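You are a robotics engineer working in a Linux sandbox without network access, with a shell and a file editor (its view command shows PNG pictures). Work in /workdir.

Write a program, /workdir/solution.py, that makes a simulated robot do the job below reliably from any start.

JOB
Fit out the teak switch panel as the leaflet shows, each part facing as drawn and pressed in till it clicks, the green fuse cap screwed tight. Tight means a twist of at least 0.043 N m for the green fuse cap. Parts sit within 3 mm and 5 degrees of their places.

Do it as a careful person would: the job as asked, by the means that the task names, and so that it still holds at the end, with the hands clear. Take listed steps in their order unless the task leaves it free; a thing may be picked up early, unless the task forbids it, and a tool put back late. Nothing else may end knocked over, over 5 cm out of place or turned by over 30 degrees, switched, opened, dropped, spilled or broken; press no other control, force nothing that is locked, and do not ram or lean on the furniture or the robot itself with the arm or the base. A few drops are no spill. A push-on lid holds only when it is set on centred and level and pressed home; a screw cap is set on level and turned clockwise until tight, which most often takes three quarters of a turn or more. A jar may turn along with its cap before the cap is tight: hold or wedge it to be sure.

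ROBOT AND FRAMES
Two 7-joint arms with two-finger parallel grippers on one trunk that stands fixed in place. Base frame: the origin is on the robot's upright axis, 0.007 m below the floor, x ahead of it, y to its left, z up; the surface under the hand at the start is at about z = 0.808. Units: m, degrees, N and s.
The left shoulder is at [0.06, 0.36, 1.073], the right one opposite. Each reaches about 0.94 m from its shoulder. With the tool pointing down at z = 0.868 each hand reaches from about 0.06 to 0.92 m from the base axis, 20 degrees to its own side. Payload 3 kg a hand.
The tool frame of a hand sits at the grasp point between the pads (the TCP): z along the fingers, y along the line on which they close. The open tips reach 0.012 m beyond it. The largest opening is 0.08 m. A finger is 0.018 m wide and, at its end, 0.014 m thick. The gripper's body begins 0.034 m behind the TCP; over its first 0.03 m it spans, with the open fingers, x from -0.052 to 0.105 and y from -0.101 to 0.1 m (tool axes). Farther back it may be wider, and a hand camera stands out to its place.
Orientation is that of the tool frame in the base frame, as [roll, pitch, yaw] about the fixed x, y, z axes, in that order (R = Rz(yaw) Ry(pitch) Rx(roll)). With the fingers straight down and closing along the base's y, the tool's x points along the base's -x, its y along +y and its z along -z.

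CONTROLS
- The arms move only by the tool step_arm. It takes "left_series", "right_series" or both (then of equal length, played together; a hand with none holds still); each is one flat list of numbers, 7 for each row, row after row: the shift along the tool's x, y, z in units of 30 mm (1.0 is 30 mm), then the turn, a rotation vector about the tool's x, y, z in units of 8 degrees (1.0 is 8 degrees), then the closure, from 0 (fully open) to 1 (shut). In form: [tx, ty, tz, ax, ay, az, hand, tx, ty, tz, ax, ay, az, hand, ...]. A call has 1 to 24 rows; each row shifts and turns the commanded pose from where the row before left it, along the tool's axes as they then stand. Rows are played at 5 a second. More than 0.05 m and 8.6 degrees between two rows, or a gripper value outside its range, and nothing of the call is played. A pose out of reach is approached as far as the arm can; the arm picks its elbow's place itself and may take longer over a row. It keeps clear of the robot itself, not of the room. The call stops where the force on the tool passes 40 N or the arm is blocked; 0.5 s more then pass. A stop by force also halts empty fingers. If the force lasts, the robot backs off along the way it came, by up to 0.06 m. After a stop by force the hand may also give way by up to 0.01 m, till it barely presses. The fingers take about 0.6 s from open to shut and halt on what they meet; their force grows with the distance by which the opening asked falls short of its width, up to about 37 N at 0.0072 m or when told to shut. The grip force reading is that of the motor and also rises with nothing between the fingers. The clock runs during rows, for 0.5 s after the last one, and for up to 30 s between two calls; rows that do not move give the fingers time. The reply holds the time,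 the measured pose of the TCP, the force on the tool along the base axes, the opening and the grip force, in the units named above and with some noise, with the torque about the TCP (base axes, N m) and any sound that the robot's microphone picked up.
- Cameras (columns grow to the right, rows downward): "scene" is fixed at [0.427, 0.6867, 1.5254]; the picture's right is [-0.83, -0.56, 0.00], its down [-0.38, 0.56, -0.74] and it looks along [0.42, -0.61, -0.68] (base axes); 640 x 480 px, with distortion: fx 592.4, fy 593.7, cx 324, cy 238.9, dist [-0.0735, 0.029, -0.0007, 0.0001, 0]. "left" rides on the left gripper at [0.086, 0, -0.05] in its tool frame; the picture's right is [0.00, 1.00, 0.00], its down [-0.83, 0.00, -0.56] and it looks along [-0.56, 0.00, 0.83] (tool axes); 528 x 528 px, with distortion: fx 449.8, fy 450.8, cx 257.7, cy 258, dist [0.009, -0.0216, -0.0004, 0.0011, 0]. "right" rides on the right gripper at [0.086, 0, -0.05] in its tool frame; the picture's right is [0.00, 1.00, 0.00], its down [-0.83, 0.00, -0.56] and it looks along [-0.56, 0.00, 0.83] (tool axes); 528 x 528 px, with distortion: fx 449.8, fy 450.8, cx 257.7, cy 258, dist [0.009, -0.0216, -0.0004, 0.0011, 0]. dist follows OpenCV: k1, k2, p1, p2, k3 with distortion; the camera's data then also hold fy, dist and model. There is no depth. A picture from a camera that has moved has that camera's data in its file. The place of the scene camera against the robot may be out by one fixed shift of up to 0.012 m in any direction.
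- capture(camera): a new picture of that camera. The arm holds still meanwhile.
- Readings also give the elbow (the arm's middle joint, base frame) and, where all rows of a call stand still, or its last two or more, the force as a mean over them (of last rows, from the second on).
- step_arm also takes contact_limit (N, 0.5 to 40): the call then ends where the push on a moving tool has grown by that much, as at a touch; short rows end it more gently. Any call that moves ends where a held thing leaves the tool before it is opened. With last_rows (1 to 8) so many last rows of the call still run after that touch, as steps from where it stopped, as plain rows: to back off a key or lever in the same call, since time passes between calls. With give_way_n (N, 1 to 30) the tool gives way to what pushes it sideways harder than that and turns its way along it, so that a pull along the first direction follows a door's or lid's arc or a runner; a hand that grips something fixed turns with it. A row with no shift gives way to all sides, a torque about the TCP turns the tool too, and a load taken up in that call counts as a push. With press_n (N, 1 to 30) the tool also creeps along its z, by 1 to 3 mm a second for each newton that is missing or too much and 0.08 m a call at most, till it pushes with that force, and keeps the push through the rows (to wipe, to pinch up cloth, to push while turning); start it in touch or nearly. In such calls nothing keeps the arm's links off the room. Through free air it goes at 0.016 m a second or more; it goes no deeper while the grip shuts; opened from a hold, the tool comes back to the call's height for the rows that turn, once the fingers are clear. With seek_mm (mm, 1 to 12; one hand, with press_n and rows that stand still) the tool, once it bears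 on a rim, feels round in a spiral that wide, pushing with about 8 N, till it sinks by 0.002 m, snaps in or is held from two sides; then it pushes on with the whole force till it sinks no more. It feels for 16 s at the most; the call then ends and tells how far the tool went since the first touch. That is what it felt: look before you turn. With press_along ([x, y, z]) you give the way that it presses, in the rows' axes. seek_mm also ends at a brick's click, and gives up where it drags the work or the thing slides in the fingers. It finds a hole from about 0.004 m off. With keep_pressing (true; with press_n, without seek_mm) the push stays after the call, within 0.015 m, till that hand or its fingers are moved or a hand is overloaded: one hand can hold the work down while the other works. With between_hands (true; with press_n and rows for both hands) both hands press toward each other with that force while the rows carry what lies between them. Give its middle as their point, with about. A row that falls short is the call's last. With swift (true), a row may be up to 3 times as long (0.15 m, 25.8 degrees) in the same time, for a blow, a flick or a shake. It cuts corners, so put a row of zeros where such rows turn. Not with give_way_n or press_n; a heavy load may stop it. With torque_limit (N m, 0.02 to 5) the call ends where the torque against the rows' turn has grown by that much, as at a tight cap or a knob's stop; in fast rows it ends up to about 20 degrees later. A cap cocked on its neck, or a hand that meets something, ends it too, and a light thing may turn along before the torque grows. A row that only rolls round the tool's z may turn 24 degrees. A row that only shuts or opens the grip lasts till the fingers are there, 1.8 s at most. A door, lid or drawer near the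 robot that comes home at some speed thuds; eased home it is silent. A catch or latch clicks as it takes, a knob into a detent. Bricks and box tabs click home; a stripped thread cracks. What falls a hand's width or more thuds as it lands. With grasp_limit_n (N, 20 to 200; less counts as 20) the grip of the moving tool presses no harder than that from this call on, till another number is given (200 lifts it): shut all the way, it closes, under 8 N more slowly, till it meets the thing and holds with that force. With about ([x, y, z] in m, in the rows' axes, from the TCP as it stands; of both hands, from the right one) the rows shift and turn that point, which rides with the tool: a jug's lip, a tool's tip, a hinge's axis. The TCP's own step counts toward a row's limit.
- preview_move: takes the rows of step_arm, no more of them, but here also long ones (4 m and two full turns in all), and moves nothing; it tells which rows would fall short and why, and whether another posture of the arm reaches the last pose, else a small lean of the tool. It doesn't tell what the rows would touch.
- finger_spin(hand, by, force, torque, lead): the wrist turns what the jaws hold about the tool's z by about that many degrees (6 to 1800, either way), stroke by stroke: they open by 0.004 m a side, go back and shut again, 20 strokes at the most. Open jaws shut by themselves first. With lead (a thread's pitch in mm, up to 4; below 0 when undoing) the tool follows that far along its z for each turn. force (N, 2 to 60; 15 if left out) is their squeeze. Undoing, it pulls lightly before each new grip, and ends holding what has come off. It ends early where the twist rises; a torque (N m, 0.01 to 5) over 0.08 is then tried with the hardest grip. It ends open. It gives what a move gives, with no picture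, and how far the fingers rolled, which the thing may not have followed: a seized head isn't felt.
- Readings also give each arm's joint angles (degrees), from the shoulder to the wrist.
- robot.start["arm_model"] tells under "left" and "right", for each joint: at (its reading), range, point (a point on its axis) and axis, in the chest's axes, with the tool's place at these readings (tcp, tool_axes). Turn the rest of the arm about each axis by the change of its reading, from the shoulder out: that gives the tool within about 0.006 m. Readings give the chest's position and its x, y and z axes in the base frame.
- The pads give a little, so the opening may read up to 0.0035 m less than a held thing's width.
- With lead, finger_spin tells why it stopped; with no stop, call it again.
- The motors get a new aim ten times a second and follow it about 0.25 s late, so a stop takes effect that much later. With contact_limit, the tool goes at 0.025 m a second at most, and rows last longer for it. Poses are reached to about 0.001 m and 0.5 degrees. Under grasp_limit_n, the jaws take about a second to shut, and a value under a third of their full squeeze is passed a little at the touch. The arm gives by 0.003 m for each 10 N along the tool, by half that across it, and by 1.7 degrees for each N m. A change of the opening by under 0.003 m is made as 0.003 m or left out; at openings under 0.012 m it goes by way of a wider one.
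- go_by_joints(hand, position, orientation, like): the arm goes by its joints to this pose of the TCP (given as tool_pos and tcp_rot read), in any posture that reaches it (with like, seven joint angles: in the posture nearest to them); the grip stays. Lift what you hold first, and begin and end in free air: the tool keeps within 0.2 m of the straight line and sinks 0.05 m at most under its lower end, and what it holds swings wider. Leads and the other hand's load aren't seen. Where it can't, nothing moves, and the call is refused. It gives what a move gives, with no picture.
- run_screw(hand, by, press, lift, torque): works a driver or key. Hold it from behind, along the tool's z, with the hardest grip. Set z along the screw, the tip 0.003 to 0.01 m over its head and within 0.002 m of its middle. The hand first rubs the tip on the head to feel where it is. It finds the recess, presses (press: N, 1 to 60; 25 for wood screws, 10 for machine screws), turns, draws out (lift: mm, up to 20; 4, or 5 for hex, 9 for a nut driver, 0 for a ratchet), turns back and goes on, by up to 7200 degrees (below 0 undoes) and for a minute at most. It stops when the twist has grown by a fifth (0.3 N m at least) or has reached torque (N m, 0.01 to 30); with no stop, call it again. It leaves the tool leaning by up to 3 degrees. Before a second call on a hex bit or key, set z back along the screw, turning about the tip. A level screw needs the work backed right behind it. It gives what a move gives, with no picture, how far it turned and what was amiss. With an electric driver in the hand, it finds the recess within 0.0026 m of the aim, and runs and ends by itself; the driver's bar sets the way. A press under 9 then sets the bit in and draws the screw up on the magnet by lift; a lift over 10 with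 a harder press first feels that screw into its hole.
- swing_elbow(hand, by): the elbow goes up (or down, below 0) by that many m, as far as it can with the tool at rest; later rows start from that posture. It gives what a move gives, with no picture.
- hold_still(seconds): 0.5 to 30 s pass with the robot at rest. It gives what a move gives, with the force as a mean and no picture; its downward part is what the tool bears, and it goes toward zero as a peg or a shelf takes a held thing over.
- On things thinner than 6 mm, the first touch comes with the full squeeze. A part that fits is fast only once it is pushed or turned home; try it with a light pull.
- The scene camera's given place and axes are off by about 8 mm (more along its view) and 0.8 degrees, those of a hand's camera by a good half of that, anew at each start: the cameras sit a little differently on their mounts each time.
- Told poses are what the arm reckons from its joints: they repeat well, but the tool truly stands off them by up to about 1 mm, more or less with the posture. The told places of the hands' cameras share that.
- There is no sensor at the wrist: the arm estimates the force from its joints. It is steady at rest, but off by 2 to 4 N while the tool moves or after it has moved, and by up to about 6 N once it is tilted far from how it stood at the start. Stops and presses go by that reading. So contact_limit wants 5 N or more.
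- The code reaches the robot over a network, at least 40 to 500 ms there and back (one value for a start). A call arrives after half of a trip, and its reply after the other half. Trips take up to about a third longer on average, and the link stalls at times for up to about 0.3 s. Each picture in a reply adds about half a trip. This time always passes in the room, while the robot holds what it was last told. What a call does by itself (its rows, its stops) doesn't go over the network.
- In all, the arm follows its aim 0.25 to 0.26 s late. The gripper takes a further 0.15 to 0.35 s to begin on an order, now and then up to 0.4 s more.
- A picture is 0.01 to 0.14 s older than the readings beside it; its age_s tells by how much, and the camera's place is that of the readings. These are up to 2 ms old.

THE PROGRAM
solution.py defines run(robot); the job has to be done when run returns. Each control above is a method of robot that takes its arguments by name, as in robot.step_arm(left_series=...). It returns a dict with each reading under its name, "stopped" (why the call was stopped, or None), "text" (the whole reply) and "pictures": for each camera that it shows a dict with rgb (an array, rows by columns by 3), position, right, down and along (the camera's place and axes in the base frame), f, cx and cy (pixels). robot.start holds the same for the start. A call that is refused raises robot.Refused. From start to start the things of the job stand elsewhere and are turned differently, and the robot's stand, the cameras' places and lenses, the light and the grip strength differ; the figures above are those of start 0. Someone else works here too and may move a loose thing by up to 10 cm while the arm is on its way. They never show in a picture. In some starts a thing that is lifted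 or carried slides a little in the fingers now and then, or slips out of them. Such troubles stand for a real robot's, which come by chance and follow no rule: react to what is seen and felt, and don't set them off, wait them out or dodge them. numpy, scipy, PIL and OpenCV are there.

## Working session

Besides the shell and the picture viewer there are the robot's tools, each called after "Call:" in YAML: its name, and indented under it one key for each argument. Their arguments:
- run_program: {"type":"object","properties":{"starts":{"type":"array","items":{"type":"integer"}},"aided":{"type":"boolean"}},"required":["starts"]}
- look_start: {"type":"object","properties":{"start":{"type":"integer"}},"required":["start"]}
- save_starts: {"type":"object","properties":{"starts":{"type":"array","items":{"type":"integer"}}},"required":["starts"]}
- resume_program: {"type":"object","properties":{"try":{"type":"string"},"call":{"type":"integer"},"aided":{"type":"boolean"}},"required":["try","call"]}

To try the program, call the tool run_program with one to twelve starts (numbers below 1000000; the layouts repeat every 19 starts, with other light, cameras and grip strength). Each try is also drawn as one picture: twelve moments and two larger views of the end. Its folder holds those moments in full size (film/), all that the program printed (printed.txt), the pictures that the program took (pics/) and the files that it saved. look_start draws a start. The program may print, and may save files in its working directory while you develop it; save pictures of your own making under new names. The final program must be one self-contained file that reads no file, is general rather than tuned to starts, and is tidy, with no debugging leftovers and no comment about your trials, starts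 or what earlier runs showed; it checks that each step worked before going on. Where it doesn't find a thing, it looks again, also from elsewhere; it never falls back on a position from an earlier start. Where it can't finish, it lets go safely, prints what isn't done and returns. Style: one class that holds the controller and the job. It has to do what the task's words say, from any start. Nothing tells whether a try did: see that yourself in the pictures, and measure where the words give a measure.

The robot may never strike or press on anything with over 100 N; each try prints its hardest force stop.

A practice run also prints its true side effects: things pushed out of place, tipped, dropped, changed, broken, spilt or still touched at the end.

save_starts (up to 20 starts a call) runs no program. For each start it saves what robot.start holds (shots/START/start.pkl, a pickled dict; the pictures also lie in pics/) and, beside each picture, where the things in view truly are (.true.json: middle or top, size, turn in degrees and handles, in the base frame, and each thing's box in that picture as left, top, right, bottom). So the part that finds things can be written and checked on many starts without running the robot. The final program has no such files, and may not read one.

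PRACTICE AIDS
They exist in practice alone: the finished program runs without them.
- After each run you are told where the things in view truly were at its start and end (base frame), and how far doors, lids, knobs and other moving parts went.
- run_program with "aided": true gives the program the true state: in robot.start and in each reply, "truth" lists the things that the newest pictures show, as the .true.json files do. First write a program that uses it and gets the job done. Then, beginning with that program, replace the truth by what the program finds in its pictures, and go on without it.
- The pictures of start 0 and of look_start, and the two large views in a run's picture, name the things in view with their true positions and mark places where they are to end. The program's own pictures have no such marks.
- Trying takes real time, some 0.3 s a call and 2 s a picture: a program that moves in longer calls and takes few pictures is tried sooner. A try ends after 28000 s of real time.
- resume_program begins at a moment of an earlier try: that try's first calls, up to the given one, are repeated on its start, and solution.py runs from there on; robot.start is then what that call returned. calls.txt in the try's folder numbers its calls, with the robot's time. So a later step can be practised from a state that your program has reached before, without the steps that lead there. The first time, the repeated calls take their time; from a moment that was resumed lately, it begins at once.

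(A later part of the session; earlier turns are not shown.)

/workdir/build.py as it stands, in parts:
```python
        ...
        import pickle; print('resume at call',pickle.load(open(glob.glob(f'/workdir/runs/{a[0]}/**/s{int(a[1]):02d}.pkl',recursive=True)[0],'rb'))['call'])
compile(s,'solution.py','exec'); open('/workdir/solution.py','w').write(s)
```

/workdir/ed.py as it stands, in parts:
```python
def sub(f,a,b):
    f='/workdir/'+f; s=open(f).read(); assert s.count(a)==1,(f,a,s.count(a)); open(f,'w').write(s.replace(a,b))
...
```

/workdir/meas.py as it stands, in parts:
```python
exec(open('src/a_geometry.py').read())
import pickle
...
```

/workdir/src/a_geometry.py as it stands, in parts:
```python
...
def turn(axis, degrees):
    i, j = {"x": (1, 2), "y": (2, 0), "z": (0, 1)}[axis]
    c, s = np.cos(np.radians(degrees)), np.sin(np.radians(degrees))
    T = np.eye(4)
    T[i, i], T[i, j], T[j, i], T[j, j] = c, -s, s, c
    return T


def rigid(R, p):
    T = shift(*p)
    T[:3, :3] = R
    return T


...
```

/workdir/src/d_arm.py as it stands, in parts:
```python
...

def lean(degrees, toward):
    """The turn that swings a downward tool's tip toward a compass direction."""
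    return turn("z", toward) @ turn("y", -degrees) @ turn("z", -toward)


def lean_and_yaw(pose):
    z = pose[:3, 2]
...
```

```bash
cd /workdir && cat src/g_planning.py src/h_job.py; cat x_drop.py dev.py why.sh t_plan.py; ls; ls runs
```

```text
    # Planning.

    def free_spots(self):
        """Bare spots of the table, the roomiest first."""
        cells = relief_cells()
        free = (self.relief[0] < 3 * MM) & (inland(cells) > 0.02) & (cells[..., 0] < 0.14)
        room = cv2.distanceTransform(free.astype(np.uint8), cv2.DIST_L2, 5) * CELL
        merit = np.minimum(room, 0.05) + 0.1 * room - 0.03 * cells[..., 0] - (room < 0.02)
        for _ in range(7):
            spot = cells.reshape(-1, 2)[merit.argmax()]
            merit[np.linalg.norm(cells - spot, axis=-1) < 0.07] -= 0.5
            yield spot

    def stations(self, part):
        """Poses in which a part can be set down for a new grip, and what each costs."""
        found = [(block.pose @ BLOCK_HOLES[part.name], 0) for block in self.loose
                 if block.name == "block" and part.name in BLOCK_HOLES]
        for spot in self.free_spots():
            fee = 2 * (part.name == "socket guard") + 20 * max(0.1 - inland(spot), 0)
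            fee += distance(self.table @ shift(*spot), part.pose)
            for rest in rests(part.name):
                if rest[2, 2] < -0.1 or part.name in NARROW + WIDE and abs(rest[2, 0]) > 0.5:
                    continue
                if part.name == "fuse cap" and rest[2, 2] > 0.1:
                    continue
                span = 360 // TURNS_ALIKE[part.name] if rest[2, 2] > 0.999 else 360
                poses = np.array([shift(*spot) @ turn("z", yaw) @ rest for yaw in range(0, span, 30)])
                points = apply_each(poses, part.form.edge[::4]) * [1, 1, 0] + [0, 0, 14.5 * MM]
                costs = nearness(self.relief, points, (HIT, HIT, HIT, 1)) + HIT * (inland(points).min(1) < 0.015) + fee
                found += [(self.table @ pose, cost) for pose, cost in zip(poses, costs) if cost < BARRED]
        return [pose for pose, _ in found], np.array([cost for _, cost in found])

    def holdings(self, part, pose, holds, nudges=NUDGES[0]):
        """For each arm and grasp, the cost and the tool pose of the best way to hold a part at a pose."""
        middle, corners = shift(*apply(pose, part.form.middle)), apply(pose, part.form.corners)
        ways = [(middle @ twist @ inverse(middle) @ pose @ alike, shift(y=aside), fee)
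                for twist, aside, fee in nudges for alike in symmetries(part.name)]
        poses, asides, fees = map(np.array, zip(*ways))
        x, y, z = poses[:, 2, :3] @ holds[:, :3, :3].T
        way, hold = np.nonzero((z < -0.05) & (x > -0.85) & (abs(y) < (0.2 if part.name in ROUND else 0.5)))
        tools = poses[way] @ holds[hold] @ asides[way]
        openings = opening_for(tools, corners)
        costs = np.full((len(self.arms), *z.shape), np.inf)
        for cost, arm in zip(costs, self.arms):
            near = (openings < OPEN + 3 * MM) & (np.linalg.norm(tools[:, :3, 3] - arm.shoulder, axis=1) < REACH)
            if near.any():
                cost[way[near], hold[near]] = (self.effort(arm, tools[near], openings[near])
                                               + self.qualms(arm, tools[near]))
        costs += fees[:, None] + 2 * (1 + z) ** 4
        best = costs.argmin(1)
        return costs.min(1), poses[best] @ holds @ asides[best]

    def plan(self, part, seat, holder=None, direct=True):
        """The cheapest way to bring a part to its seat, with new grips on the way where they help.

        The result tells how the part is to be picked up, and where it is to go first.
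        """
        self.map_out(part)
        holds, widths, faults = grasps(part.name)
        if holder:
            holds, widths, faults = np.r_[holds, [part.grasp]], np.r_[widths, part.width], np.r_[faults, HIT]
        elif part.name in ROUND:
            part.pose = part.pose @ turn("z", heading(part.pose[2]))
        picks, tools = self.holdings(part, part.pose, holds)
        picks += faults
        if holder:
            picks[:] = np.inf
            picks[int(holder is self.arms[1]), -1] = 0
        slant = between(-holds[:, :3, 2], UP)
        sight = between(unit(holds[:, :3, :3] @ self.arms[0].mount[:3, 3]), UP)
        places = [self.panel.pose @ seat.place @ shift(z=seat.loose)]
        last = self.holdings(part, places[0], holds)[0] + (slant / 45) ** 2 + ((sight - 60) / 10).clip(0) ** 2
        options = last[None]
        if (picks + options).min() > 4.5 or not direct:
            for nudges, enough in zip(NUDGES[1:], (1, BARRED)):
                if not holder and picks.min() > enough:
                    picks, tools = self.holdings(part, part.pose, holds, nudges)
                    picks += faults
            useful = (faults < 1.3) | (picks.min(0) < picks.min() + 1.5) | np.isfinite(last).any(0) & (slant > 25)
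            stations, fees = self.stations(part)
            places += stations
            there = np.full((len(stations), *last.shape), np.inf, np.float32)
            for costs, station in zip(there, stations):
                costs[:, useful] = self.holdings(part, station, holds[useful])[0]
            for _ in range(3):
                onward = (there + faults + options.min(0)).min((1, 2))
                options = np.r_[last[None], there + (onward + fees + 3)[:, None, None]]
        totals = picks + options
        totals[0] += 0 if direct else HIT
        place, arm, hold = np.unravel_index(totals.argmin(), totals.shape)
        tool = self.holdings(part, places[place], holds[[hold]])[1][arm, 0]
        return Record(cost=totals.min(), part=part, arm=self.arms[arm], pick=tools[arm, hold],
                      grasp=holds[hold], width=widths[hold],
                      place=shift(z=-seat.loose * (place == 0)) @ tool @ inverse(holds[hold]), final=place == 0)

    # Handling parts.

    def hover(self, arm, tool, target):
        """Takes a picture of a thing from a little above and behind a tool pose."""
        poses = np.array([shift(z=up * MM) @ tool @ shift(z=-back * MM)
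                          for up in (20, 35, 50, 70, 100) for back in (10, 25, 40, 55, 75)])
        seen = apply_each(np.linalg.inv(poses @ arm.mount), apply(target.pose, [target.form.middle]))[:, 0]
        self.map_out()
        return self.look_from(arm, poses, 20 * (seen[:, 1] / seen[:, 2]) ** 2 + 30 * seen[:, 2])

    def straddle(self, arm, part, tool):
        """Lowers the fingers round a part, as narrow and as far to one side as its neighbours ask for."""
        width = opening_for(tool, apply(part.pose, part.form.corners))
        asides, savings = np.array([(0, 0), (0, 2), (0, 4), (-1, 2), (1, 2), (-1, 3.5), (1, 3.5)]).T * MM
        tools, openings = np.array([tool @ shift(y=y) for y in asides]), np.minimum(width - savings, OPEN)
        gaps = np.full(len(tools), 4 * MM)
        for form, pose in self.things(part):
            points = apply_each(inverse(pose) @ tools, finger_points(openings))
            gaps = np.min([gaps, *(depth(hull, points).min(1) for hull in form.hulls)], axis=0)
        best = np.argmax(gaps - 0.5 * (abs(asides) + savings / 2))
        arm.opening = openings[best]
        self.follow(arm, straight(arm.aim, shift(z=0.028) @ tools[best], 0.015))
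        if self.lower(arm, tools[best], 3 * MM) > 4 * MM:
            raise RuntimeError(f"the fingers met something over the {part.name}")

    def pick(self, plan):
        """Picks a part up, unless a close look shows that a new plan is needed."""
        arm, part = plan.arm, plan.part
        name, planned = part.name, part.pose
        self.review(self.hover(arm, plan.pick, part), part)
        if part.name != name or distance(part.pose, planned) > 3 * MM or angle(part.pose, planned) > 8:
            return False
        tool = part.pose @ inverse(planned) @ plan.pick
        self.straddle(arm, part, tool)
        self.set_grip(arm, 0)
        width = self.reply[arm.name + "_opening"]
        if width < plan.width / 2:
            raise RuntimeError(f"the fingers missed the {name}")
        error = departure(self.tool(arm), tool, tool) * [1, 0, 1, 0, 1, 0] * UNITS
        part.grasp, part.width, part.picked, arm.held = plan.grasp @ nudge(error), width + MM, tool, part
        self.loose = [other for other in self.loose if other is not part]
        self.sounds = ""
        self.lift(arm, 0.03)
        self.check_hold(arm, self.look(arm))
        return True

    def release(self, arm):
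        part = arm.held
        part.pose = self.tool(arm) @ inverse(part.grasp)
        arm.aim = self.tool(arm)
        self.set_grip(arm, opening_for(part.grasp, part.form.corners))
        arm.held = None
        self.loose.append(part)
        self.lift(arm, 0.04)

    def carry(self, arm, direct):
        """Takes the held part to its seat, or to a place for a new grip."""
        part, misses = arm.held, 0
        for _ in range(7):
            seat = self.seat_for(part)
            plan = self.plan(part, seat, arm, direct and misses < 3 and seat is self.seats[len(self.fitted)])
            if plan.cost >= HIT:
                break
            host, entry = self.host_of(plan, seat)
            on_host = host and inverse(host.pose) @ plan.place
            if not self.try_travel(arm, shift(z=entry + 0.016) @ plan.place @ part.grasp):
                continue
            view = self.look(arm)
            if not self.check_hold(arm, view) or part.name != seat.name:
                continue
            if host is None:
                self.check_neighbours(view, part)
                return self.put_down(arm, plan.place)
            if self.insert(arm, self.sight(view, host, part) @ on_host, entry, misses):
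                return self.release(arm)
            misses += 1
        raise RuntimeError(f"the {part.name} does not go to its place in this grip")

    def host_of(self, plan, seat):
        """What the part is to be stuck into, if anything, and how deep."""
        if plan.final:
            return next((part for part in self.fitted if part.name == seat.host), self.panel), seat.entry
        if plan.place[2, 3] - self.table[2, 3] > 0.012 and plan.part.name in BLOCK_HOLES and plan.place[2, 2] > 0.99:
            return next(part for part in self.loose if part.name == "block"), seat.entry
        return None, 0

    def put_down(self, arm, place):
        if self.lower(arm, place @ arm.held.grasp, 2 * MM) > 4 * MM:
            raise RuntimeError(f"something lies where the {arm.held.name} was to be set down")
        self.release(arm)

    def insert(self, arm, place, entry, misses):
        """Feeds the held part in, as deep as the hand has room; tells whether it went in."""
        part = arm.held
        rim = shift(z=entry) @ place @ part.grasp
        depths = np.arange(4 * MM, entry, MM / 2)
        costs = self.effort(arm, np.array([shift(z=-depth) @ rim for depth in depths]),
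                            np.full(len(depths), opening_for(part.grasp, part.form.corners)))
        depth = depths[costs < costs[0] + 1].max(initial=depths[0])
        self.steer(arm, shift(z=2 * MM) @ rim)
        self.lower(arm, shift(z=-2 * MM - depth) @ arm.aim, 0.8 * MM)
        if rim[2, 3] - self.tool(arm)[2, 3] < 3 * MM and misses:
            self.play(arm, [arm.aim] * 3, press_n=8, seek_mm=3, press_along=list(-arm.aim[2, :3]))
            arm.aim = self.tool(arm)
        if rim[2, 3] - self.tool(arm)[2, 3] < 3 * MM:
            self.lift(arm, 0.012)
            return False
        return True

    def come_over(self, seat, part, tips, opening):
        """Brings a hand over a part in its seat and checks the part; gives the arm and the best tool pose."""
        place = self.panel.pose @ seat.place
        self.map_out(part)
        costs = [self.effort(arm, shift(z=seat.loose) @ place @ tips, np.full(len(tips), opening))
                 + [angle(arm.aim, place @ tip) / 100 + 8 * (1 + tip[2, 2]) for tip in tips]
                 + 2 * distance(arm.aim, place) + self.qualms(arm, place @ tips) for arm in self.arms]
        arm, tip = np.unravel_index(np.argmin(costs), np.shape(costs))
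        arm, tip = self.arms[arm], tips[tip]
        view = self.hover(arm, shift(z=part.pose[2, 3] - place[2, 3]) @ place @ tip, part)
        place = self.sight(view, self.panel) @ seat.place
        self.check_seated(view, part, place, seat.entry)
        arm.opening = opening
        return arm, place @ tip, part.pose[2, 3] - place[2, 3]

    def press(self, seat, part):
        """Presses a part home with the fingertips."""
        opening, height = (v * MM for v in PRESS_SPOTS.get(part.name, (0, part.form.high[2] / MM)))
        tips = np.array([shift(z=height + 4 * MM) @ turn("z", yaw) @ DOWN @ turn("y", pitch)
                         @ shift(5 * MM * np.sign(pitch), 0, -8 * MM)
                         for yaw in range(90, 450, 180 if part.name == "cover frame" else 15)
                         for pitch in range(-30, 31, 10)])
        arm, tool, proud = self.come_over(seat, part, shift(z=0.01) @ tips, opening)
        self.follow(arm, straight(arm.aim, shift(z=proud) @ tool, 0.01))
        self.lower(arm, shift(z=-0.014) @ tool, 1.5 * MM)
        for _ in range(14):
            push = self.reply[arm.name + "_force"][2]
            if "snap" in self.sounds or push > 35:
                break
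            self.play(arm, [shift(z=(push - 42) / 9 * MM) @ arm.aim] * 2)
        self.lift(arm, 0.04)
        if "snap" not in self.sounds:
            self.balks += 1
            raise RuntimeError(f"the {part.name} did not click")

    def screw(self, seat, part):
        """Turns the cap till the twist stops it, and makes sure with a new grip."""
        tips = np.array([shift(z=18 * MM) @ lean(tilt, toward) @ turn("z", yaw) @ DOWN for yaw in range(0, 360, 15)
                         for tilt, toward in [(0, 0), *itertools.product((2, 4, 6), range(-30, 31, 30))]])
        arm, tool, proud = self.come_over(seat, part, tips, 30 * MM)
        self.follow(arm, straight(arm.aim, shift(z=0.02) @ tool, 0.01))
        self.steer(arm, shift(z=proud) @ tool)
        rolled = []
        while len(rolled) < 5 and self.ask("finger_spin", arm, by=720, force=15, torque=TWIST, lead=1.5):
            rolled.append(self.reply["fingers rolled"])
            if "rose to the torque" in self.reply["text"] and len(rolled) > 1 and rolled[-1] < 20:
                self.set_grip(arm, 30 * MM)
                self.lift(arm, 0.03)
                if self.come_over(seat, part, tips, 30 * MM)[2] < MM:
                    return
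                break
        self.balks += 1
        raise RuntimeError("the fuse cap did not screw down tight")

    # The job.

    def seat_for(self, part):
        return next(seat for seat in self.seats[len(self.fitted):] if seat.name == part.name)

    def stands_in(self, seat, part):
        off = inverse(self.panel.pose @ seat.place) @ part.pose
        return (part.name == seat.name and np.linalg.norm(off[:2, 3]) < 4 * MM and off[2, 3] < seat.entry - 2 * MM
                and min(angle(off, alike) for alike in symmetries(part.name)) < 11)

    def choose(self, seat):
< truncated lines 270-277 >
...sorted(parts, key=lambda part: part.pose[0, 3] - part.pose[2, 2]):
            if best.cost > 8:
                plan = self.plan(part, self.seat_for(part), direct=part.name == seat.name and self.balks < 2)
                best = min(best, plan, key=lambda plan: plan.cost)
        if best.cost >= HIT:
            raise RuntimeError(f"no {seat.name} can be taken hold of" if parts else f"no {seat.name} is in sight")
        return best

    def bring(self, seat):
        """Brings a part into a seat, loosely. One that has twice not gone home is taken out for a fresh start."""
        for _ in range(9):
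            for part in self.loose:
                if self.stands_in(seat, part) and self.balks < 2:
                    return part
            plan = self.choose(seat)
            if self.pick(plan):
                direct, self.balks = self.balks < 2, 0
                self.carry(plan.arm, direct)
        raise RuntimeError(f"the {seat.name} does not come to lie well")

    def free_hands(self):
        """Lifts the hands clear, and sets down what they still hold."""
        for arm in self.arms:
            part, arm.held, arm.aim = arm.held, None, self.tool(arm)
            if part is None and arm.opening == 0:
                self.set_grip(arm, self.reply[arm.name + "_opening"] + PLAY)
            self.lift(arm, max(self.table[2, 3] + 0.115 - arm.aim[2, 3], 0))
            self.set_grip(arm, arm.opening)
            if part and self.reply[arm.name + "_opening"] > 2 * MM:
                arm.held = part
                self.set_aside(arm)

    def set_aside(self, arm):
        """Sets the held part down by feel on a bare spot, if it can be done, the way up that it was found."""
        part = arm.held
        self.map_out()
        reach = apply(inverse(part.grasp), part.form.edge[::4])
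        poses = np.array([shift(*apply(self.table, [*spot, 0.025])) @ turn("z", yaw) @ rigid(facing[:3, :3], [0, 0, 0])
                          for facing in (part.picked, DOWN) for spot in self.free_spots() for yaw in range(0, 360, 20)])
        shadow = apply_each(inverse(self.table) @ poses, reach) * [1, 1, 0] + [0, 0, 14.5 * MM]
        costs = self.effort(arm, poses, np.full(len(poses), part.width + 2 * PLAY)) + np.linspace(0, 8, len(poses))
        costs += nearness(self.relief, shadow, (HIT, HIT, BARRED, 2)) + BARRED * (inland(shadow).min(1) < 0.02)
        for _ in range(4):
            pose = poses[np.argmin(costs + 2 * self.qualms(arm, poses))]
            if self.try_travel(arm, shift(z=0.09) @ pose):
                if self.lower(arm, shift(z=-0.015) @ pose, 3 * MM) < 0.04:
                    self.set_grip(arm, part.width + 2 * PLAY)
                    arm.held = None
                    return self.lift(arm, 0.09)
                self.lift(arm, 0.03)
            arm.mishaps.append(pose)
        raise RuntimeError(f"there is no room to set the {part.name} down")

    def fill(self, seat):
        """Fits a part in a seat. After any trouble it takes stock of the table and goes on from there."""
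        self.sounds, self.balks = "", 0
        for attempt in range(ATTEMPTS):
            try:
                if attempt or not self.loose:
                    self.free_hands()
                    self.survey()
                part = self.bring(seat)
                (self.screw if seat.name == "fuse cap" else self.press)(seat, part)
            except (RuntimeError, self.robot.Refused) as trouble:
                print(f"Trouble: {trouble}.")
                for arm in self.arms:
                    if distance(arm.aim, arm.home) > 0.02:
                        arm.mishaps.append(arm.aim)
            else:
                part.pose = self.panel.pose @ seat.place
                self.loose = [other for other in self.loose if other is not part]
                self.fitted.append(part)
                for arm in self.arms:
                    arm.mishaps.clear()
                return
        raise RuntimeError(f"the {seat.name} could not be fitted")

    def get_ready(self):
        self.find_panel()
        poses = [self.calibrate(arm) for arm in self.arms]
        self.set_room(poses[0] @ nudge(departure(*poses[::-1], poses[0]) * UNITS / 2))

    def withdraw(self):
        """Lets go of what is held, and takes both hands clear of the work."""
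        for arm in self.arms:
            if arm.held:
                self.lower(arm, shift(z=self.table[2, 3] - arm.aim[2, 3]) @ arm.aim, 3 * MM)
                self.release(arm)
        for arm in self.arms:
            self.go_home(arm)

    def work(self):
        try:
            if self.panel is None:
                self.get_ready()
            for seat in self.seats[len(self.fitted):]:
                self.fill(seat)
        except (RuntimeError, self.robot.Refused) as trouble:
            print(f"Stopping: {trouble}.")
        for step in (self.free_hands, self.withdraw) if self.panel else ():
            try:
                step()
            except (RuntimeError, self.robot.Refused) as trouble:
                print(f"Trouble: {trouble}.")
        left = self.wanted()[:-1]
        print(f"Not fitted: {', '.join(left)}." if left else "All parts have clicked home and the fuse cap is tight.")


def run(robot):
    PanelFitter(robot).work()
# dev harness: opens the fingers now and then during a carry, to exercise the recovery
_rng = np.random.default_rng(); _follow = PanelFitter.follow
def _dropping(J, arm, poses):
    if arm.held and traceback.extract_stack()[-3].name == 'carry' and _rng.random() < 0.3:
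        k = min(len(poses), 1 + int(_rng.random() * 1.4 * len(poses)))
        J.play(arm, poses[:k]); part = arm.held; arm.held = None
        J.set_grip(arm, part.width + .012); J.set_grip(arm, 0); arm.held = part
        log('DROPPED', part.name, _mm(J, arm.aim))
        raise RuntimeError('test drop')
    return _follow(J, arm, poses)
PanelFitter.follow = _dropping
import glob,pickle,time,json,sys
_src=''.join(open(f).read() for f in sorted(glob.glob('/workdir/src/*.py'))); open('/tmp/all.py','w').write(_src); exec(compile(_src,'/tmp/all.py','exec'))
from mont import mont
np.set_printoptions(precision=3,suppress=True,linewidth=170)
def draw(view,things,im=None,others=(),s=1):
    if im is None: im=cv2.resize((255*(np.clip(view.rgb[...,::-1],0,255)/255)**.8).astype(np.uint8),None,fx=s,fy=s,interpolation=cv2.INTER_CUBIC)
    for form,pose in things:
        i,p,px,n=visible_edges(form,pose,view,others)
        for a in (px+.5)*s-.5: cv2.circle(im,tuple((a*16).round().astype(int)),8,(255,0,255),-1,cv2.LINE_AA,4)
    return im
def flip(im): return im[::-1,::-1].copy()
def campose(c):
    U,_,V=np.linalg.svd(np.array([c['right'],c['down'],c['along']]).T)
    return rigid(U@V,c['position'])
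def mkview(c,mount):
    return Record(tones=None,close=False,hand=c['hand'],tool=c['T'],pose=c['T']@mount,rgb=cv2.GaussianBlur(c['rgb'].astype(np.float32),(0,0),.7),fx=c['f'],fy=c['fy'],cx=c['cx'],cy=c['cy'],dist=c['dist'],fingers=[(FINGER,c['T']@turn('z',a)@shift(y=c['opening']/2)) for a in (0,180)])
NAMES={'pilot lamp module':'pilot lamp','fuse holder module':'fuse holder','white switch module':'switch','fan regulator module':'regulator','red main switch module':'main switch','grey blank module':'blank','socket module':'socket','blue bell push module':'bell push','blue cover frame':'cover frame','green fuse cap':'fuse cap','black regulator knob':'knob','yellow socket guard':'socket guard'}
def truepose(t):
    n=NAMES[t['name']]
    return n,shift(*t['centre'])@turn('z',t['yaw']+90)@turn('x',-t.get('tilt',0))@shift(*-SHAPES[n].middle)
def load(n):
    S=pickle.load(open(f'/workdir/sur/{n}.pkl','rb')); cal=pickle.load(open('/workdir/cal.pkl','rb'))[n]
    V=[mkview(c,cal[c['hand']][0]) for c in S]
    tr={(t['name'],tuple(t['centre'])):t for c in S for t in c['truth'] or []}
    return V,cal,list(tr.values())
def crop(v,things,c,half=60,s=3,text='',others=()):
    px,ins=project(v,np.array(c)[None]); u,w=px[0].round().astype(int)
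    im=draw(v,things,s=s,others=others); im=cv2.copyMakeBorder(im,*[half*s]*4,cv2.BORDER_CONSTANT)
    im=flip(im[w*s:(w+2*half)*s,u*s:(u+2*half)*s])
    cv2.putText(im,text,(3,14),0,.5,(0,255,255),1); return im
def sees(v,c,m=45):
    px,ins=project(v,np.array(c)[None]); return ins[0] and (px[0]>m).all() and px[0,0]<528-m and px[0,1]<380
def ortho(V,P,z,xr=(-.22,.36),yr=(-.5,.5),step=.0016):
    g=ground_grid(P@shift(z=z),xr,yr,step); st=[]
    for v in V:
        px,ins=project(v,g); ins&=~((px[...,1]>370)&(abs(px[...,0]-264)>130))
        c=sample(v.rgb,px); c[~ins]=np.nan; st.append(c)
    import warnings; warnings.simplefilter('ignore')
    im=np.nan_to_num(np.nanmedian(st,0))[...,::-1].astype(np.uint8)
    for x in np.arange(-.2,.36,.1): im[int((x-xr[0])/step),::4]=(0,255,0)
    for y in np.arange(-.4,.41,.1): im[::4,int((y-yr[0])/step)]=(0,255,0)
    return flip(im)
def ray(v,u,w):
    d=cv2.undistortPoints(np.array([[[u,w]]],float),np.array([[v.fx,0,v.cx],[0,v.fy,v.cy],[0,0,1]]),np.array(v.dist,float))[0,0]
    return v.pose[:3,:3]@np.r_[d,1]
def tune(make,dims,cases,steps=(1,.5,.25),freedom=(2,2,2,1,1,2)):
    dims=list(dims)
    def sc(d,keep=False):
        f=make(*d); r=[fit(f,c[0],c[1],list(freedom),c[2],reaches=(1.2,)) for c in cases]
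        if keep:
            for c,x in zip(cases,r): c[0]=x.pose
        return np.mean([x.support for x in r])
    for st in steps:
        best=sc(dims,True)
        for i in range(len(dims)):
            for sg in (1,-1):
                while 1:
                    d=list(dims); d[i]+=sg*st; s=sc(d)
                    if s<=best: break
                    best,dims=s,d
        print(np.round(dims,2),round(best,3))
    return dims
def room(P):
    G=P@shift(z=-PANEL_HEIGHT)
    return G,[(PANEL,P),(LEAFLET,G@shift(.132,0,.005)@turn('y',-70))]
def tone(v,G,fixed):
    g=ground_grid(G,(-.135,.26),(-.385,.385),.005).reshape(-1,3)
    px,ins=project(v,g); ins[ins]=~hidden(g[ins]+[0,0,.001],v.pose[:3,3],fixed+v.fingers)
    v.tones=tones_of(v.rgb)-cream_of(v.rgb,px[ins])[0]; v.tones[(v.rgb.max(-1) > 248) & (v.rgb.min(-1) > 200), 1:] = PAINTS['white'][1:3]
def reload(run,call):
    """J, arm, view of a saved look"""
    d=pickle.load(open(f'/workdir/runs/{run}/v{call:04d}.pkl','rb')); st=d['state']
    J=PanelFitter.__new__(PanelFitter); J.seats=list(seats()); J.sounds=''; J.chance=np.random.default_rng(0)
    fat=lambda x: Record(**x,views=[],form=SHAPES[x['name']])
    J.loose=[fat(x) for x in st['loose']]; J.fitted=[fat(x) for x in st['fitted']]
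    J.arms=[Record(**dict(a,held=a['held'] and fat(a['held']))) for a in st['arms']]
    J.panel=None
    if st['panel'] is not None: J.set_room(st['table'] @ shift(z=PANEL_HEIGHT) if 'table' in st else st['panel']); J.panel.pose = st['panel']; J.map_out()
    arm=[a for a in J.arms if a.name==d['hand']][0]; v=d['view']
    if not hasattr(arm,'creams'):
        for f in sorted(glob.glob(f'/workdir/runs/{run}/v*.pkl'))[11:23]:
            e=pickle.load(open(f,'rb'))
            if e['hand']==arm.name: arm.creams=getattr(arm,'creams',[])+[a['light'] for a in e['state']['arms'] if a['name']==arm.name]
    C=v['tool']@arm.told_mount
    pic=dict(rgb=cv2.imdecode(d['jpg'],1),position=C[:3,3],right=C[:3,0],down=C[:3,1],along=C[:3,2],f=v['fx'],fy=v['fy'],cx=v['cx'],cy=v['cy'],dist=v['dist'])
    J.robot=Record(capture=lambda camera:{'text':'','pictures':{camera:pic}}); J.reply={arm.name+'_opening':d['opening']}
    g=cv2.GaussianBlur; cv2.GaussianBlur=lambda a,*k:a
    try: view=J.look(arm)
    finally: cv2.GaussianBlur=g
    return J,arm,view
def paints_seen(form,pose,view,others=()):
    pts,nor=apply(pose,form.dot),form.dot_normal@pose[:3,:3].T; eye=view.pose[:3,3]
    px,ins=project(view,pts); idx=np.flatnonzero(ins&((unit(eye-pts)*nor).sum(1)>.15)); idx=idx[~hidden(pts[idx],eye,[(form,pose),*view.fingers,*others])]
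    if not len(idx): return
    t=sample(view.tones,px[idx]); m=shaded(form.dot_paint,nor)[idx]
    key=np.c_[form.dot_paint[idx],(nor[idx]*2).round()]
    for k in np.unique(key,axis=0):
        g=(key==k).all(1)
        if g.sum()>2: print('   ',list(PAINTS)[int(k[0])],k[1:],g.sum(),np.median(t[g],0).round(2),m[g][0][:3].round(2),evidence(t[g],m[g]).mean().round(2))
#!/bin/bash
# why.sh RUN [lines before] [max errors]
grep -v "^ *#.* CL .*op [0-9.]* $" runs/$1/log.txt | cut -c1-150 | grep -m ${3:-9} -B${2:-5} '!!'
from dev import *
F=pickle.load(open('found2.pkl','rb')); R=pickle.load(open('refined.pkl','rb')); CAL=pickle.load(open('cal.pkl','rb'))
def mkjob(n):
    J=PanelFitter(Record(start=pickle.load(open(f'shots/{n}/start.pkl','rb'))))
    J.set_room(CAL[n]['right'][1])
    J.loose=[Record(name=k,form=SHAPES[k],pose=p) for k,p in F[n]]
    return J
def tl(T): return '%.0f%s'%(between(T[:3,2],np.array([0,0,-1])),'v' if T[2,0]<-.1 else '')
def go(n):
    J=mkjob(n); t=time.time(); o=[]
    for seat in J.seats:
        C=[p for p in J.loose if p.name==seat.name]
        if not C: o.append('NO '+seat.name); continue
        goal=J.panel.pose@seat.place
        C.sort(key=lambda p:p.pose[0,3]); r=None
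        for p in C:
            q=J.plan(p,seat)
            if r is None or q.cost<r.cost: r=q
            if r.cost<8: break
        p=r.part; p0=p.pose; s=f'{seat.name[:6]} {r.cost:.0f}'+('!!!' if r.cost>14 else '')
        for k in range(4):
            if r.cost>100: break
            s+=f' {r.arm.name[0]}{r.width*1000:.0f}/{opening_for(r.pick,apply(p.pose,p.form.corners))*1000:.0f}:{tl(r.pick)}>{tl(r.place@r.grasp)}'
            if r.final: break
            p.pose=r.place; r=J.plan(p,seat)
        if len(sys.argv)>1 or '!!!' in s: o.append(s+(' at %s'%(apply(inverse(J.table),p0[:3,3])[:2]*1000).round() if '!!!' in s else ''))
        J.loose=[x for x in J.loose if x is not p]; p.pose=goal; J.fitted.append(p)
    return f'{n} {time.time()-t:.0f}s: '+' | '.join(o)
if __name__=='__main__':
    from multiprocessing import Pool
    cv2.setNumThreads(1); ns=list(map(int,sys.argv[1:])) or range(19)
    print('\n'.join(Pool(2).map(go,ns,1)))
ba.py
base.py
build.py
cal.pkl
cal3.pkl
cal3z.pkl
col.pkl
dev.py
devtail.py
ed.py
exp1.py
exp2.py
exp3.py
exp4.py
found.pkl
found2.pkl
meas.py
mont.py
mount3.pkl
pics
refined.pkl
runs
shots
show.py
solution.py
src
start0
sur
t_cal.py
t_cap.py
t_clear.py
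t_col.py
t_crop.py
t_det.py
t_far.py
t_fit.py
t_furn.py
t_hold.py
t_map.py
t_miss.py
t_plan.py
t_rev.py
t_view.py
t_why.py
t_x.py
v
why.sh
x_drop.py
x_screw.py
x_see.py
x_short.py
x_touch.py
002_start1
003_start0
005_start3
006_start3
007_start0
008_start1
008_start2
008_start3
008_start4
008_start5
008_start6
008_start7
008_start8
008_start9
009_start10
009_start11
009_start12
009_start13
009_start14
009_start15
009_start16
009_start17
009_start18
010_start17
011_start17
012_start17
013_start17
014_start17
015_start12
015_start3
015_start7
015_start8
016_start12
016_start3
016_start7
016_start8
017_start8
018_start7
018_start8
019_start7
020_start1
020_start8
```

```bash
cd /workdir && grep -n "def choose" -A16 src/h_job.py; python - <<'E'
from ed import *
t='''def lean(degrees, toward):
    """The turn that swings a downward tool's tip toward a compass direction."""
    return turn("z", toward) @ turn("y", -degrees) @ turn("z", -toward)


'''
sub('src/d_arm.py',t,'')
sub('src/a_geometry.py','def rigid(R, p):',t+'def rigid(R, p):')
sub('build.py',"compile(s,'solution.py','exec');","import os; os.chdir('/tmp'); exec(compile(s,'solution.py','exec'),{});")
E
python build.py && python -m pyflakes solution.py 2>&1 | head; grep -h "fingers rolled\|finger_spin" runs/019_start7/*.txt | cut -c1-400 | head -5
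```

```text
174:    def choose(self, seat):
175-        """The plan for the part to be taken next: one that has strayed onto the panel, or else the handiest."""
176-        def on_panel(part):
177-            return (abs(apply(inverse(self.panel.pose) @ part.pose, part.form.middle)[:2]) < PANEL.high[:2]).all()
178-
179-        parts = [part for part in self.loose if on_panel(part) and part.name != "block"]
180-        parts = parts or [part for part in self.loose if part.name == seat.name]
181-        best = Record(cost=HIT)
182-        for part in sorted(parts, key=lambda part: part.pose[0, 3] - part.pose[2, 2]):
183-            if best.cost > 8:
184-                plan = self.plan(part, self.seat_for(part), direct=part.name == seat.name and self.balks < 2)
185-                best = min(best, plan, key=lambda plan: plan.cost)
186-        if best.cost >= HIT:
187-            raise RuntimeError(f"no {seat.name} can be taken hold of" if parts else f"no {seat.name} is in sight")
188-        return best
189-
190-    def bring(self, seat):
python3.13: No module named pyflakes
1053 1971.8 s finger_spin
1063 1997.6 s finger_spin
1073 2021.1 s finger_spin
#1053 finger_spin r {'hand': 'right', 'by': 540, 'force': 15, 'torque': 0.06, 'lead': 1} [764.6 -35.8 880.4] F [ 0.9 -0.2 -0.2] op 28.1 fingers rolled: 511.0 strokes: 6 stopped: the twist at the wrist rose to the torque asked for
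#1063 finger_spin r {'hand': 'right', 'by': 540, 'force': 15, 'torque': 0.06, 'lead': 1} [764.6 -36.3 879.9] F [ 0.5 -1.3 -0.9] op 28.1 fingers rolled: 2.0 strokes: 2 stopped: the twist at the wrist rose to the torque asked for
```

Call:
run_program:
  starts: [8,1,3,17]

```text
start 8: the program ran to its end; ended at 1820 s after 1070 calls; force stops 2, the hardest at 56 N; side effects: none; picture: runs/021_start8/film.png
truly, at the start (base frame, m): pilot lamp module middle [0.682, -0.072, 0.813], turned -76.0 degrees; fuse holder module middle [0.707, -0.138, 0.806], turned 141.0 degrees; white switch module middle [0.796, 0.435, 0.806], turned 32.0 degrees; white switch module middle [0.667, 0.255, 0.806], turned -118.0 degrees; white switch module middle [0.628, 0.463, 0.806], turned 29.0 degrees; white switch module middle [0.636, 0.361, 0.806], turned -44.0 degrees; fan regulator module middle [0.737, 0.332, 0.816], turned -92.0 degrees; red main switch module middle [0.797, -0.087, 0.813], turned -111.0 degrees; grey blank module middle [0.705, 0.429, 0.806], turned 77.0 degrees; white switch module middle [0.895, -0.234, 0.806], turned -4.0 degrees; socket module middle [0.785, -0.158, 0.812], turned -84.0 degrees; white switch module middle [0.706, -0.286, 0.806], turned 2.0 degrees; blue bell push module middle [0.781, 0.263, 0.806], turned 8.0 degrees; blue cover frame middle [0.886, 0.366, 0.8], turned 5.0 degrees; blue cover frame middle [0.93, -0.152, 0.8], turned 5.0 degrees; green fuse cap middle [0.708, -0.222, 0.804], turned -29.0 degrees
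truly, at the end (base frame, m): pilot lamp module middle [0.838, -0.001, 0.839], turned -83.0 degrees; fuse holder module middle [0.84, -0.024, 0.84], turned 97.0 degrees; white switch module middle [0.851, -0.115, 0.847], turned -83.0 degrees; white switch module middle [0.849, -0.092, 0.845], turned -83.0 degrees; white switch module middle [0.843, -0.047, 0.843], turned -83.0 degrees; white switch module middle [0.845, -0.069, 0.844], turned -83.0 degrees; fan regulator module middle [0.855, -0.149, 0.852], turned -83.0 degrees; red main switch module middle [0.754, -0.023, 0.841], turned -83.0 degrees; grey blank module middle [0.759, -0.057, 0.841], turned 97.0 degrees; white switch module middle [0.761, -0.08, 0.844], turned -83.0 degrees; socket module middle [0.765, -0.114, 0.844], turned -83.0 degrees; white switch module middle [0.77, -0.148, 0.848], turned -83.0 degrees; blue bell push module middle [0.674, 0.193, 0.813], turned 6.0 degrees; blue cover frame middle [0.886, 0.366, 0.8], turned 5.0 degrees; blue cover frame middle [0.932, -0.154, 0.8], turned 5.0 degrees; green fuse cap middle [0.708, -0.222, 0.804], turned -29.0 degrees
!! press #708 the bell push did not click
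!! press #768 the bell push did not click
!! carry #822 the bell push has left the fingers
!! press #884 the bell push did not click
!! press #945 the bell push did not click
!! check_hold #996 the bell push is not made out in the fingers
!! set_aside #1000 the bell push has left the fingers
!! carry #1055 the right arm was stopped: stopped in row 12 (right hand): the force o
!! fill #1055 the bell push could not be fitted
Stopping: the bell push could not be fitted.
Not fitted: bell push, cover frame, cover frame, socket guard, knob, fuse cap.
fitted 12 calls 1070 cpu 228

start 1: the program ran to its end; ended at 2832 s after 1339 calls; force stops 1, the hardest at 40 N; side effects: none; picture: runs/021_start1/film.png
truly, at the start (base frame, m): pilot lamp module middle [0.747, -0.145, 0.81], turned 178.0 degrees; fuse holder module middle [0.632, -0.357, 0.81], turned 84.0 degrees; white switch module middle [0.595, 0.315, 0.81], turned -6.0 degrees; white switch module middle [0.823, 0.405, 0.81], turned -86.0 degrees; white switch module middle [0.893, 0.381, 0.81], turned 99.0 degrees; white switch module middle [0.753, 0.372, 0.81], turned 68.0 degrees; fan regulator module middle [0.677, 0.253, 0.821], turned -54.0 degrees; red main switch module middle [0.638, -0.288, 0.818], turned 139.0 degrees; grey blank module middle [0.754, 0.192, 0.81], turned -2.0 degrees; white switch module middle [0.614, -0.226, 0.81], turned -86.0 degrees; socket module middle [0.727, -0.21, 0.816], turned 94.0 degrees; white switch module middle [0.609, -0.174, 0.81], turned 129.0 degrees; blue bell push module middle [0.681, 0.369, 0.81], turned -82.0 degrees; blue cover frame middle [0.859, 0.29, 0.804], turned 2.0 degrees; blue cover frame middle [0.88, -0.23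, 0.804], turned 2.0 degrees; green fuse cap middle [0.676, -0.153, 0.808], turned -72.0 degrees
truly, at the end (base frame, m): pilot lamp module middle [0.753, 0.109, 0.841], turned 92.0 degrees; fuse holder module middle [0.754, 0.086, 0.84], turned -88.0 degrees; white switch module middle [0.754, 0.063, 0.842], turned -88.0 degrees; white switch module middle [0.757, -0.006, 0.842], turned -88.0 degrees; white switch module middle [0.673, -0.032, 0.842], turned -88.0 degrees; white switch module middle [0.756, 0.017, 0.842], turned -88.0 degrees; fan regulator module middle [0.758, -0.04, 0.845], turned -88.0 degrees; red main switch module middle [0.668, 0.094, 0.842], turned -88.0 degrees; grey blank module middle [0.67, 0.06, 0.84], turned -88.0 degrees; white switch module middle [0.671, 0.037, 0.842], turned -88.0 degrees; socket module middle [0.672, 0.002, 0.84], turned -88.0 degrees; white switch module middle [0.755, 0.04, 0.842], turned -88.0 degrees; blue cover frame middle [0.756, 0.029, 0.85], turned -88.0 degrees; blue cover frame middle [0.671, 0.025, 0.85], turned 92.0 degrees; green fuse cap middle [0.754, 0.086, 0.861], turned 108.0 degrees; black regulator knob middle [0.758, -0.04, 0.865], turned -77.0 degrees
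!! steer #173 the right arm falls short of its aim
!! pick #629 the fingers met something over the switch
!! check_seated #1098 the fuse cap does not stand in its seat
!! bring #1186 no fuse cap can be taken hold of
All parts have clicked home and the fuse cap is tight.
fitted 18 calls 1339 cpu 357

start 3: the program ran to its end; ended at 1101 s after 541 calls; force stops 0; side effects: sb fuse on the floor; picture: runs/021_start3/film.png
truly, at the start (base frame, m): pilot lamp module middle [0.653, -0.226, 0.817], turned 150.0 degrees; fuse holder module middle [0.826, -0.233, 0.817], turned 116.0 degrees; white switch module middle [0.649, 0.126, 0.817], turned -155.0 degrees; white switch module middle [0.734, 0.304, 0.817], turned -129.0 degrees; white switch module middle [0.683, 0.215, 0.817], turned -3.0 degrees; white switch module middle [0.931, 0.316, 0.817], turned 1.0 degrees; fan regulator module middle [0.837, 0.133, 0.828], turned 5.0 degrees; red main switch module middle [0.65, -0.304, 0.825], turned 24.0 degrees; grey blank module middle [0.756, 0.117, 0.817], turned -61.0 degrees; white switch module middle [0.614, -0.08, 0.817], turned -176.0 degrees; socket module middle [0.739, -0.234, 0.823], turned 159.0 degrees; white switch module middle [0.674, -0.391, 0.817], turned 8.0 degrees; blue bell push module middle [0.619, 0.026, 0.817], turned -96.0 degrees; blue cover frame middle [0.913, 0.231, 0.811], turned 6.0 degrees; blue cover frame middle [0.902, -0.311, 0.811], turned -1.0 degrees; green fuse cap middle [0.826, -0.311, 0.815], turned -125.0 degrees
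truly, at the end (base frame, m): pilot lamp module middle [0.788, 0.029, 0.848], turned 89.0 degrees; white switch module middle [0.649, 0.126, 0.817], turned -155.0 degrees; white switch module middle [0.734, 0.304, 0.817], turned -129.0 degrees; white switch module middle [0.683, 0.215, 0.817], turned -3.0 degrees; white switch module middle [0.931, 0.316, 0.817], turned 1.0 degrees; fan regulator module middle [0.837, 0.133, 0.828], turned 5.0 degrees; red main switch module middle [0.656, -0.334, 0.825], turned 24.0 degrees; grey blank module middle [0.756, 0.117, 0.817], turned -61.0 degrees; white switch module middle [0.614, -0.08, 0.817], turned -176.0 degrees; socket module middle [0.739, -0.234, 0.823], turned 159.0 degrees; white switch module middle [0.674, -0.391, 0.817], turned 8.0 degrees; blue bell push module middle [0.619, 0.026, 0.817], turned -96.0 degrees; blue cover frame middle [0.913, 0.231, 0.811], turned 6.0 degrees; blue cover frame middle [0.902, -0.311, 0.811], turned -1.0 degrees; green fuse cap middle [0.826, -0.311, 0.815], turned -125.0 degrees; black regulator knob middle [0.771, 0.202, 0.814], turned 39.0 degrees
!! review #86 the main switch is no longer where it was
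!! carry #218 the fuse holder has left the fingers
!! bring #262 no fuse holder can be taken hold of
!! bring #307 no fuse holder can be taken hold of
!! bring #352 no fuse holder can be taken hold of
!! bring #398 no fuse holder can be taken hold of
!! bring #443 no fuse holder can be taken hold of
!! bring #489 no fuse holder can be taken hold of
!! bring #535 no fuse holder can be taken hold of
!! fill #535 the fuse holder could not be fitted
Stopping: the fuse holder could not be fitted.
Not fitted: fuse holder, switch, switch, switch, switch, regulator, main switch, blank, switch, socket, switch, bell push, cover frame, cover frame, socket guard, knob, fuse cap.
fitted 1 calls 541 cpu 369

start 17: the program ran to its end; ended at 2177 s after 1066 calls; force stops 1, the hardest at 75 N; side effects: none; picture: runs/021_start17/film.png
truly, at the start (base frame, m): pilot lamp module middle [0.593, -0.132, 0.819], turned 44.0 degrees; fuse holder module middle [0.579, 0.023, 0.819], turned -173.0 degrees; white switch module middle [0.668, 0.221, 0.827], turned -111.0 degrees; white switch module middle [0.639, 0.282, 0.819], turned 79.0 degrees; white switch module middle [0.817, 0.221, 0.819], turned -57.0 degrees; white switch module middle [0.748, 0.38, 0.819], turned 85.0 degrees; fan regulator module middle [0.737, 0.223, 0.83], turned -98.0 degrees; red main switch module middle [0.733, -0.127, 0.827], turned 15.0 degrees; grey blank module middle [0.872, 0.403, 0.819], turned 58.0 degrees; white switch module middle [0.632, -0.211, 0.819], turned 116.0 degrees; socket module middle [0.661, -0.146, 0.825], turned 81.0 degrees; white switch module middle [0.577, -0.311, 0.819], turned 80.0 degrees; blue bell push module middle [0.725, 0.293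, 0.819], turned -15.0 degrees; blue cover frame middle [0.896, 0.293, 0.813], turned -6.0 degrees; blue cover frame middle [0.825, -0.229, 0.813], turned -2.0 degrees; green fuse cap middle [0.633, -0.315, 0.817], turned 180.0 degrees
truly, at the end (base frame, m): pilot lamp module middle [0.572, -0.002, 0.85], turned -33.0 degrees; fuse holder module middle [0.591, -0.014, 0.849], turned 147.0 degrees; white switch module middle [0.611, -0.027, 0.852], turned -33.0 degrees; white switch module middle [0.649, -0.053, 0.851], turned -33.0 degrees; white switch module middle [0.641, -0.149, 0.851], turned -33.0 degrees; white switch module middle [0.668, -0.065, 0.852], turned -33.0 degrees; fan regulator module middle [0.697, -0.084, 0.854], turned -33.0 degrees; red main switch module middle [0.535, -0.08, 0.851], turned -33.0 degrees; grey blank module middle [0.564, -0.098, 0.849], turned -33.0 degrees; white switch module middle [0.63, -0.04, 0.851], turned -34.0 degrees; socket module middle [0.612, -0.13, 0.849], turned -33.0 degrees; white switch module middle [0.583, -0.111, 0.851], turned -33.0 degrees; blue bell push module middle [0.614, -0.223, 0.826], turned -96.0 degrees; blue cover frame middle [0.896, 0.293, 0.813], turned -6.0 degrees; blue cover frame middle [0.825, -0.229, 0.813], turned -2.0 degrees; green fuse cap middle [0.633, -0.315, 0.817], turned 180.0 degrees
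!! carry #487 the switch does not go to its place in this grip
!! press #748 the bell push did not click
!! press #811 the bell push did not click
!! check_hold #868 the bell push is not made out in the fingers
!! set_aside #892 there is no room to set the bell push down
!! set_aside #915 there is no room to set the bell push down
!! set_aside #938 there is no room to set the bell push down
!! pick #1011 the fingers met something over the bell push
!! review #1059 the block is no longer where it was
!! fill #1059 the bell push could not be fitted
Stopping: the bell push could not be fitted.
Not fitted: bell push, cover frame, cover frame, socket guard, knob, fuse cap.
fitted 12 calls 1066 cpu 220
```

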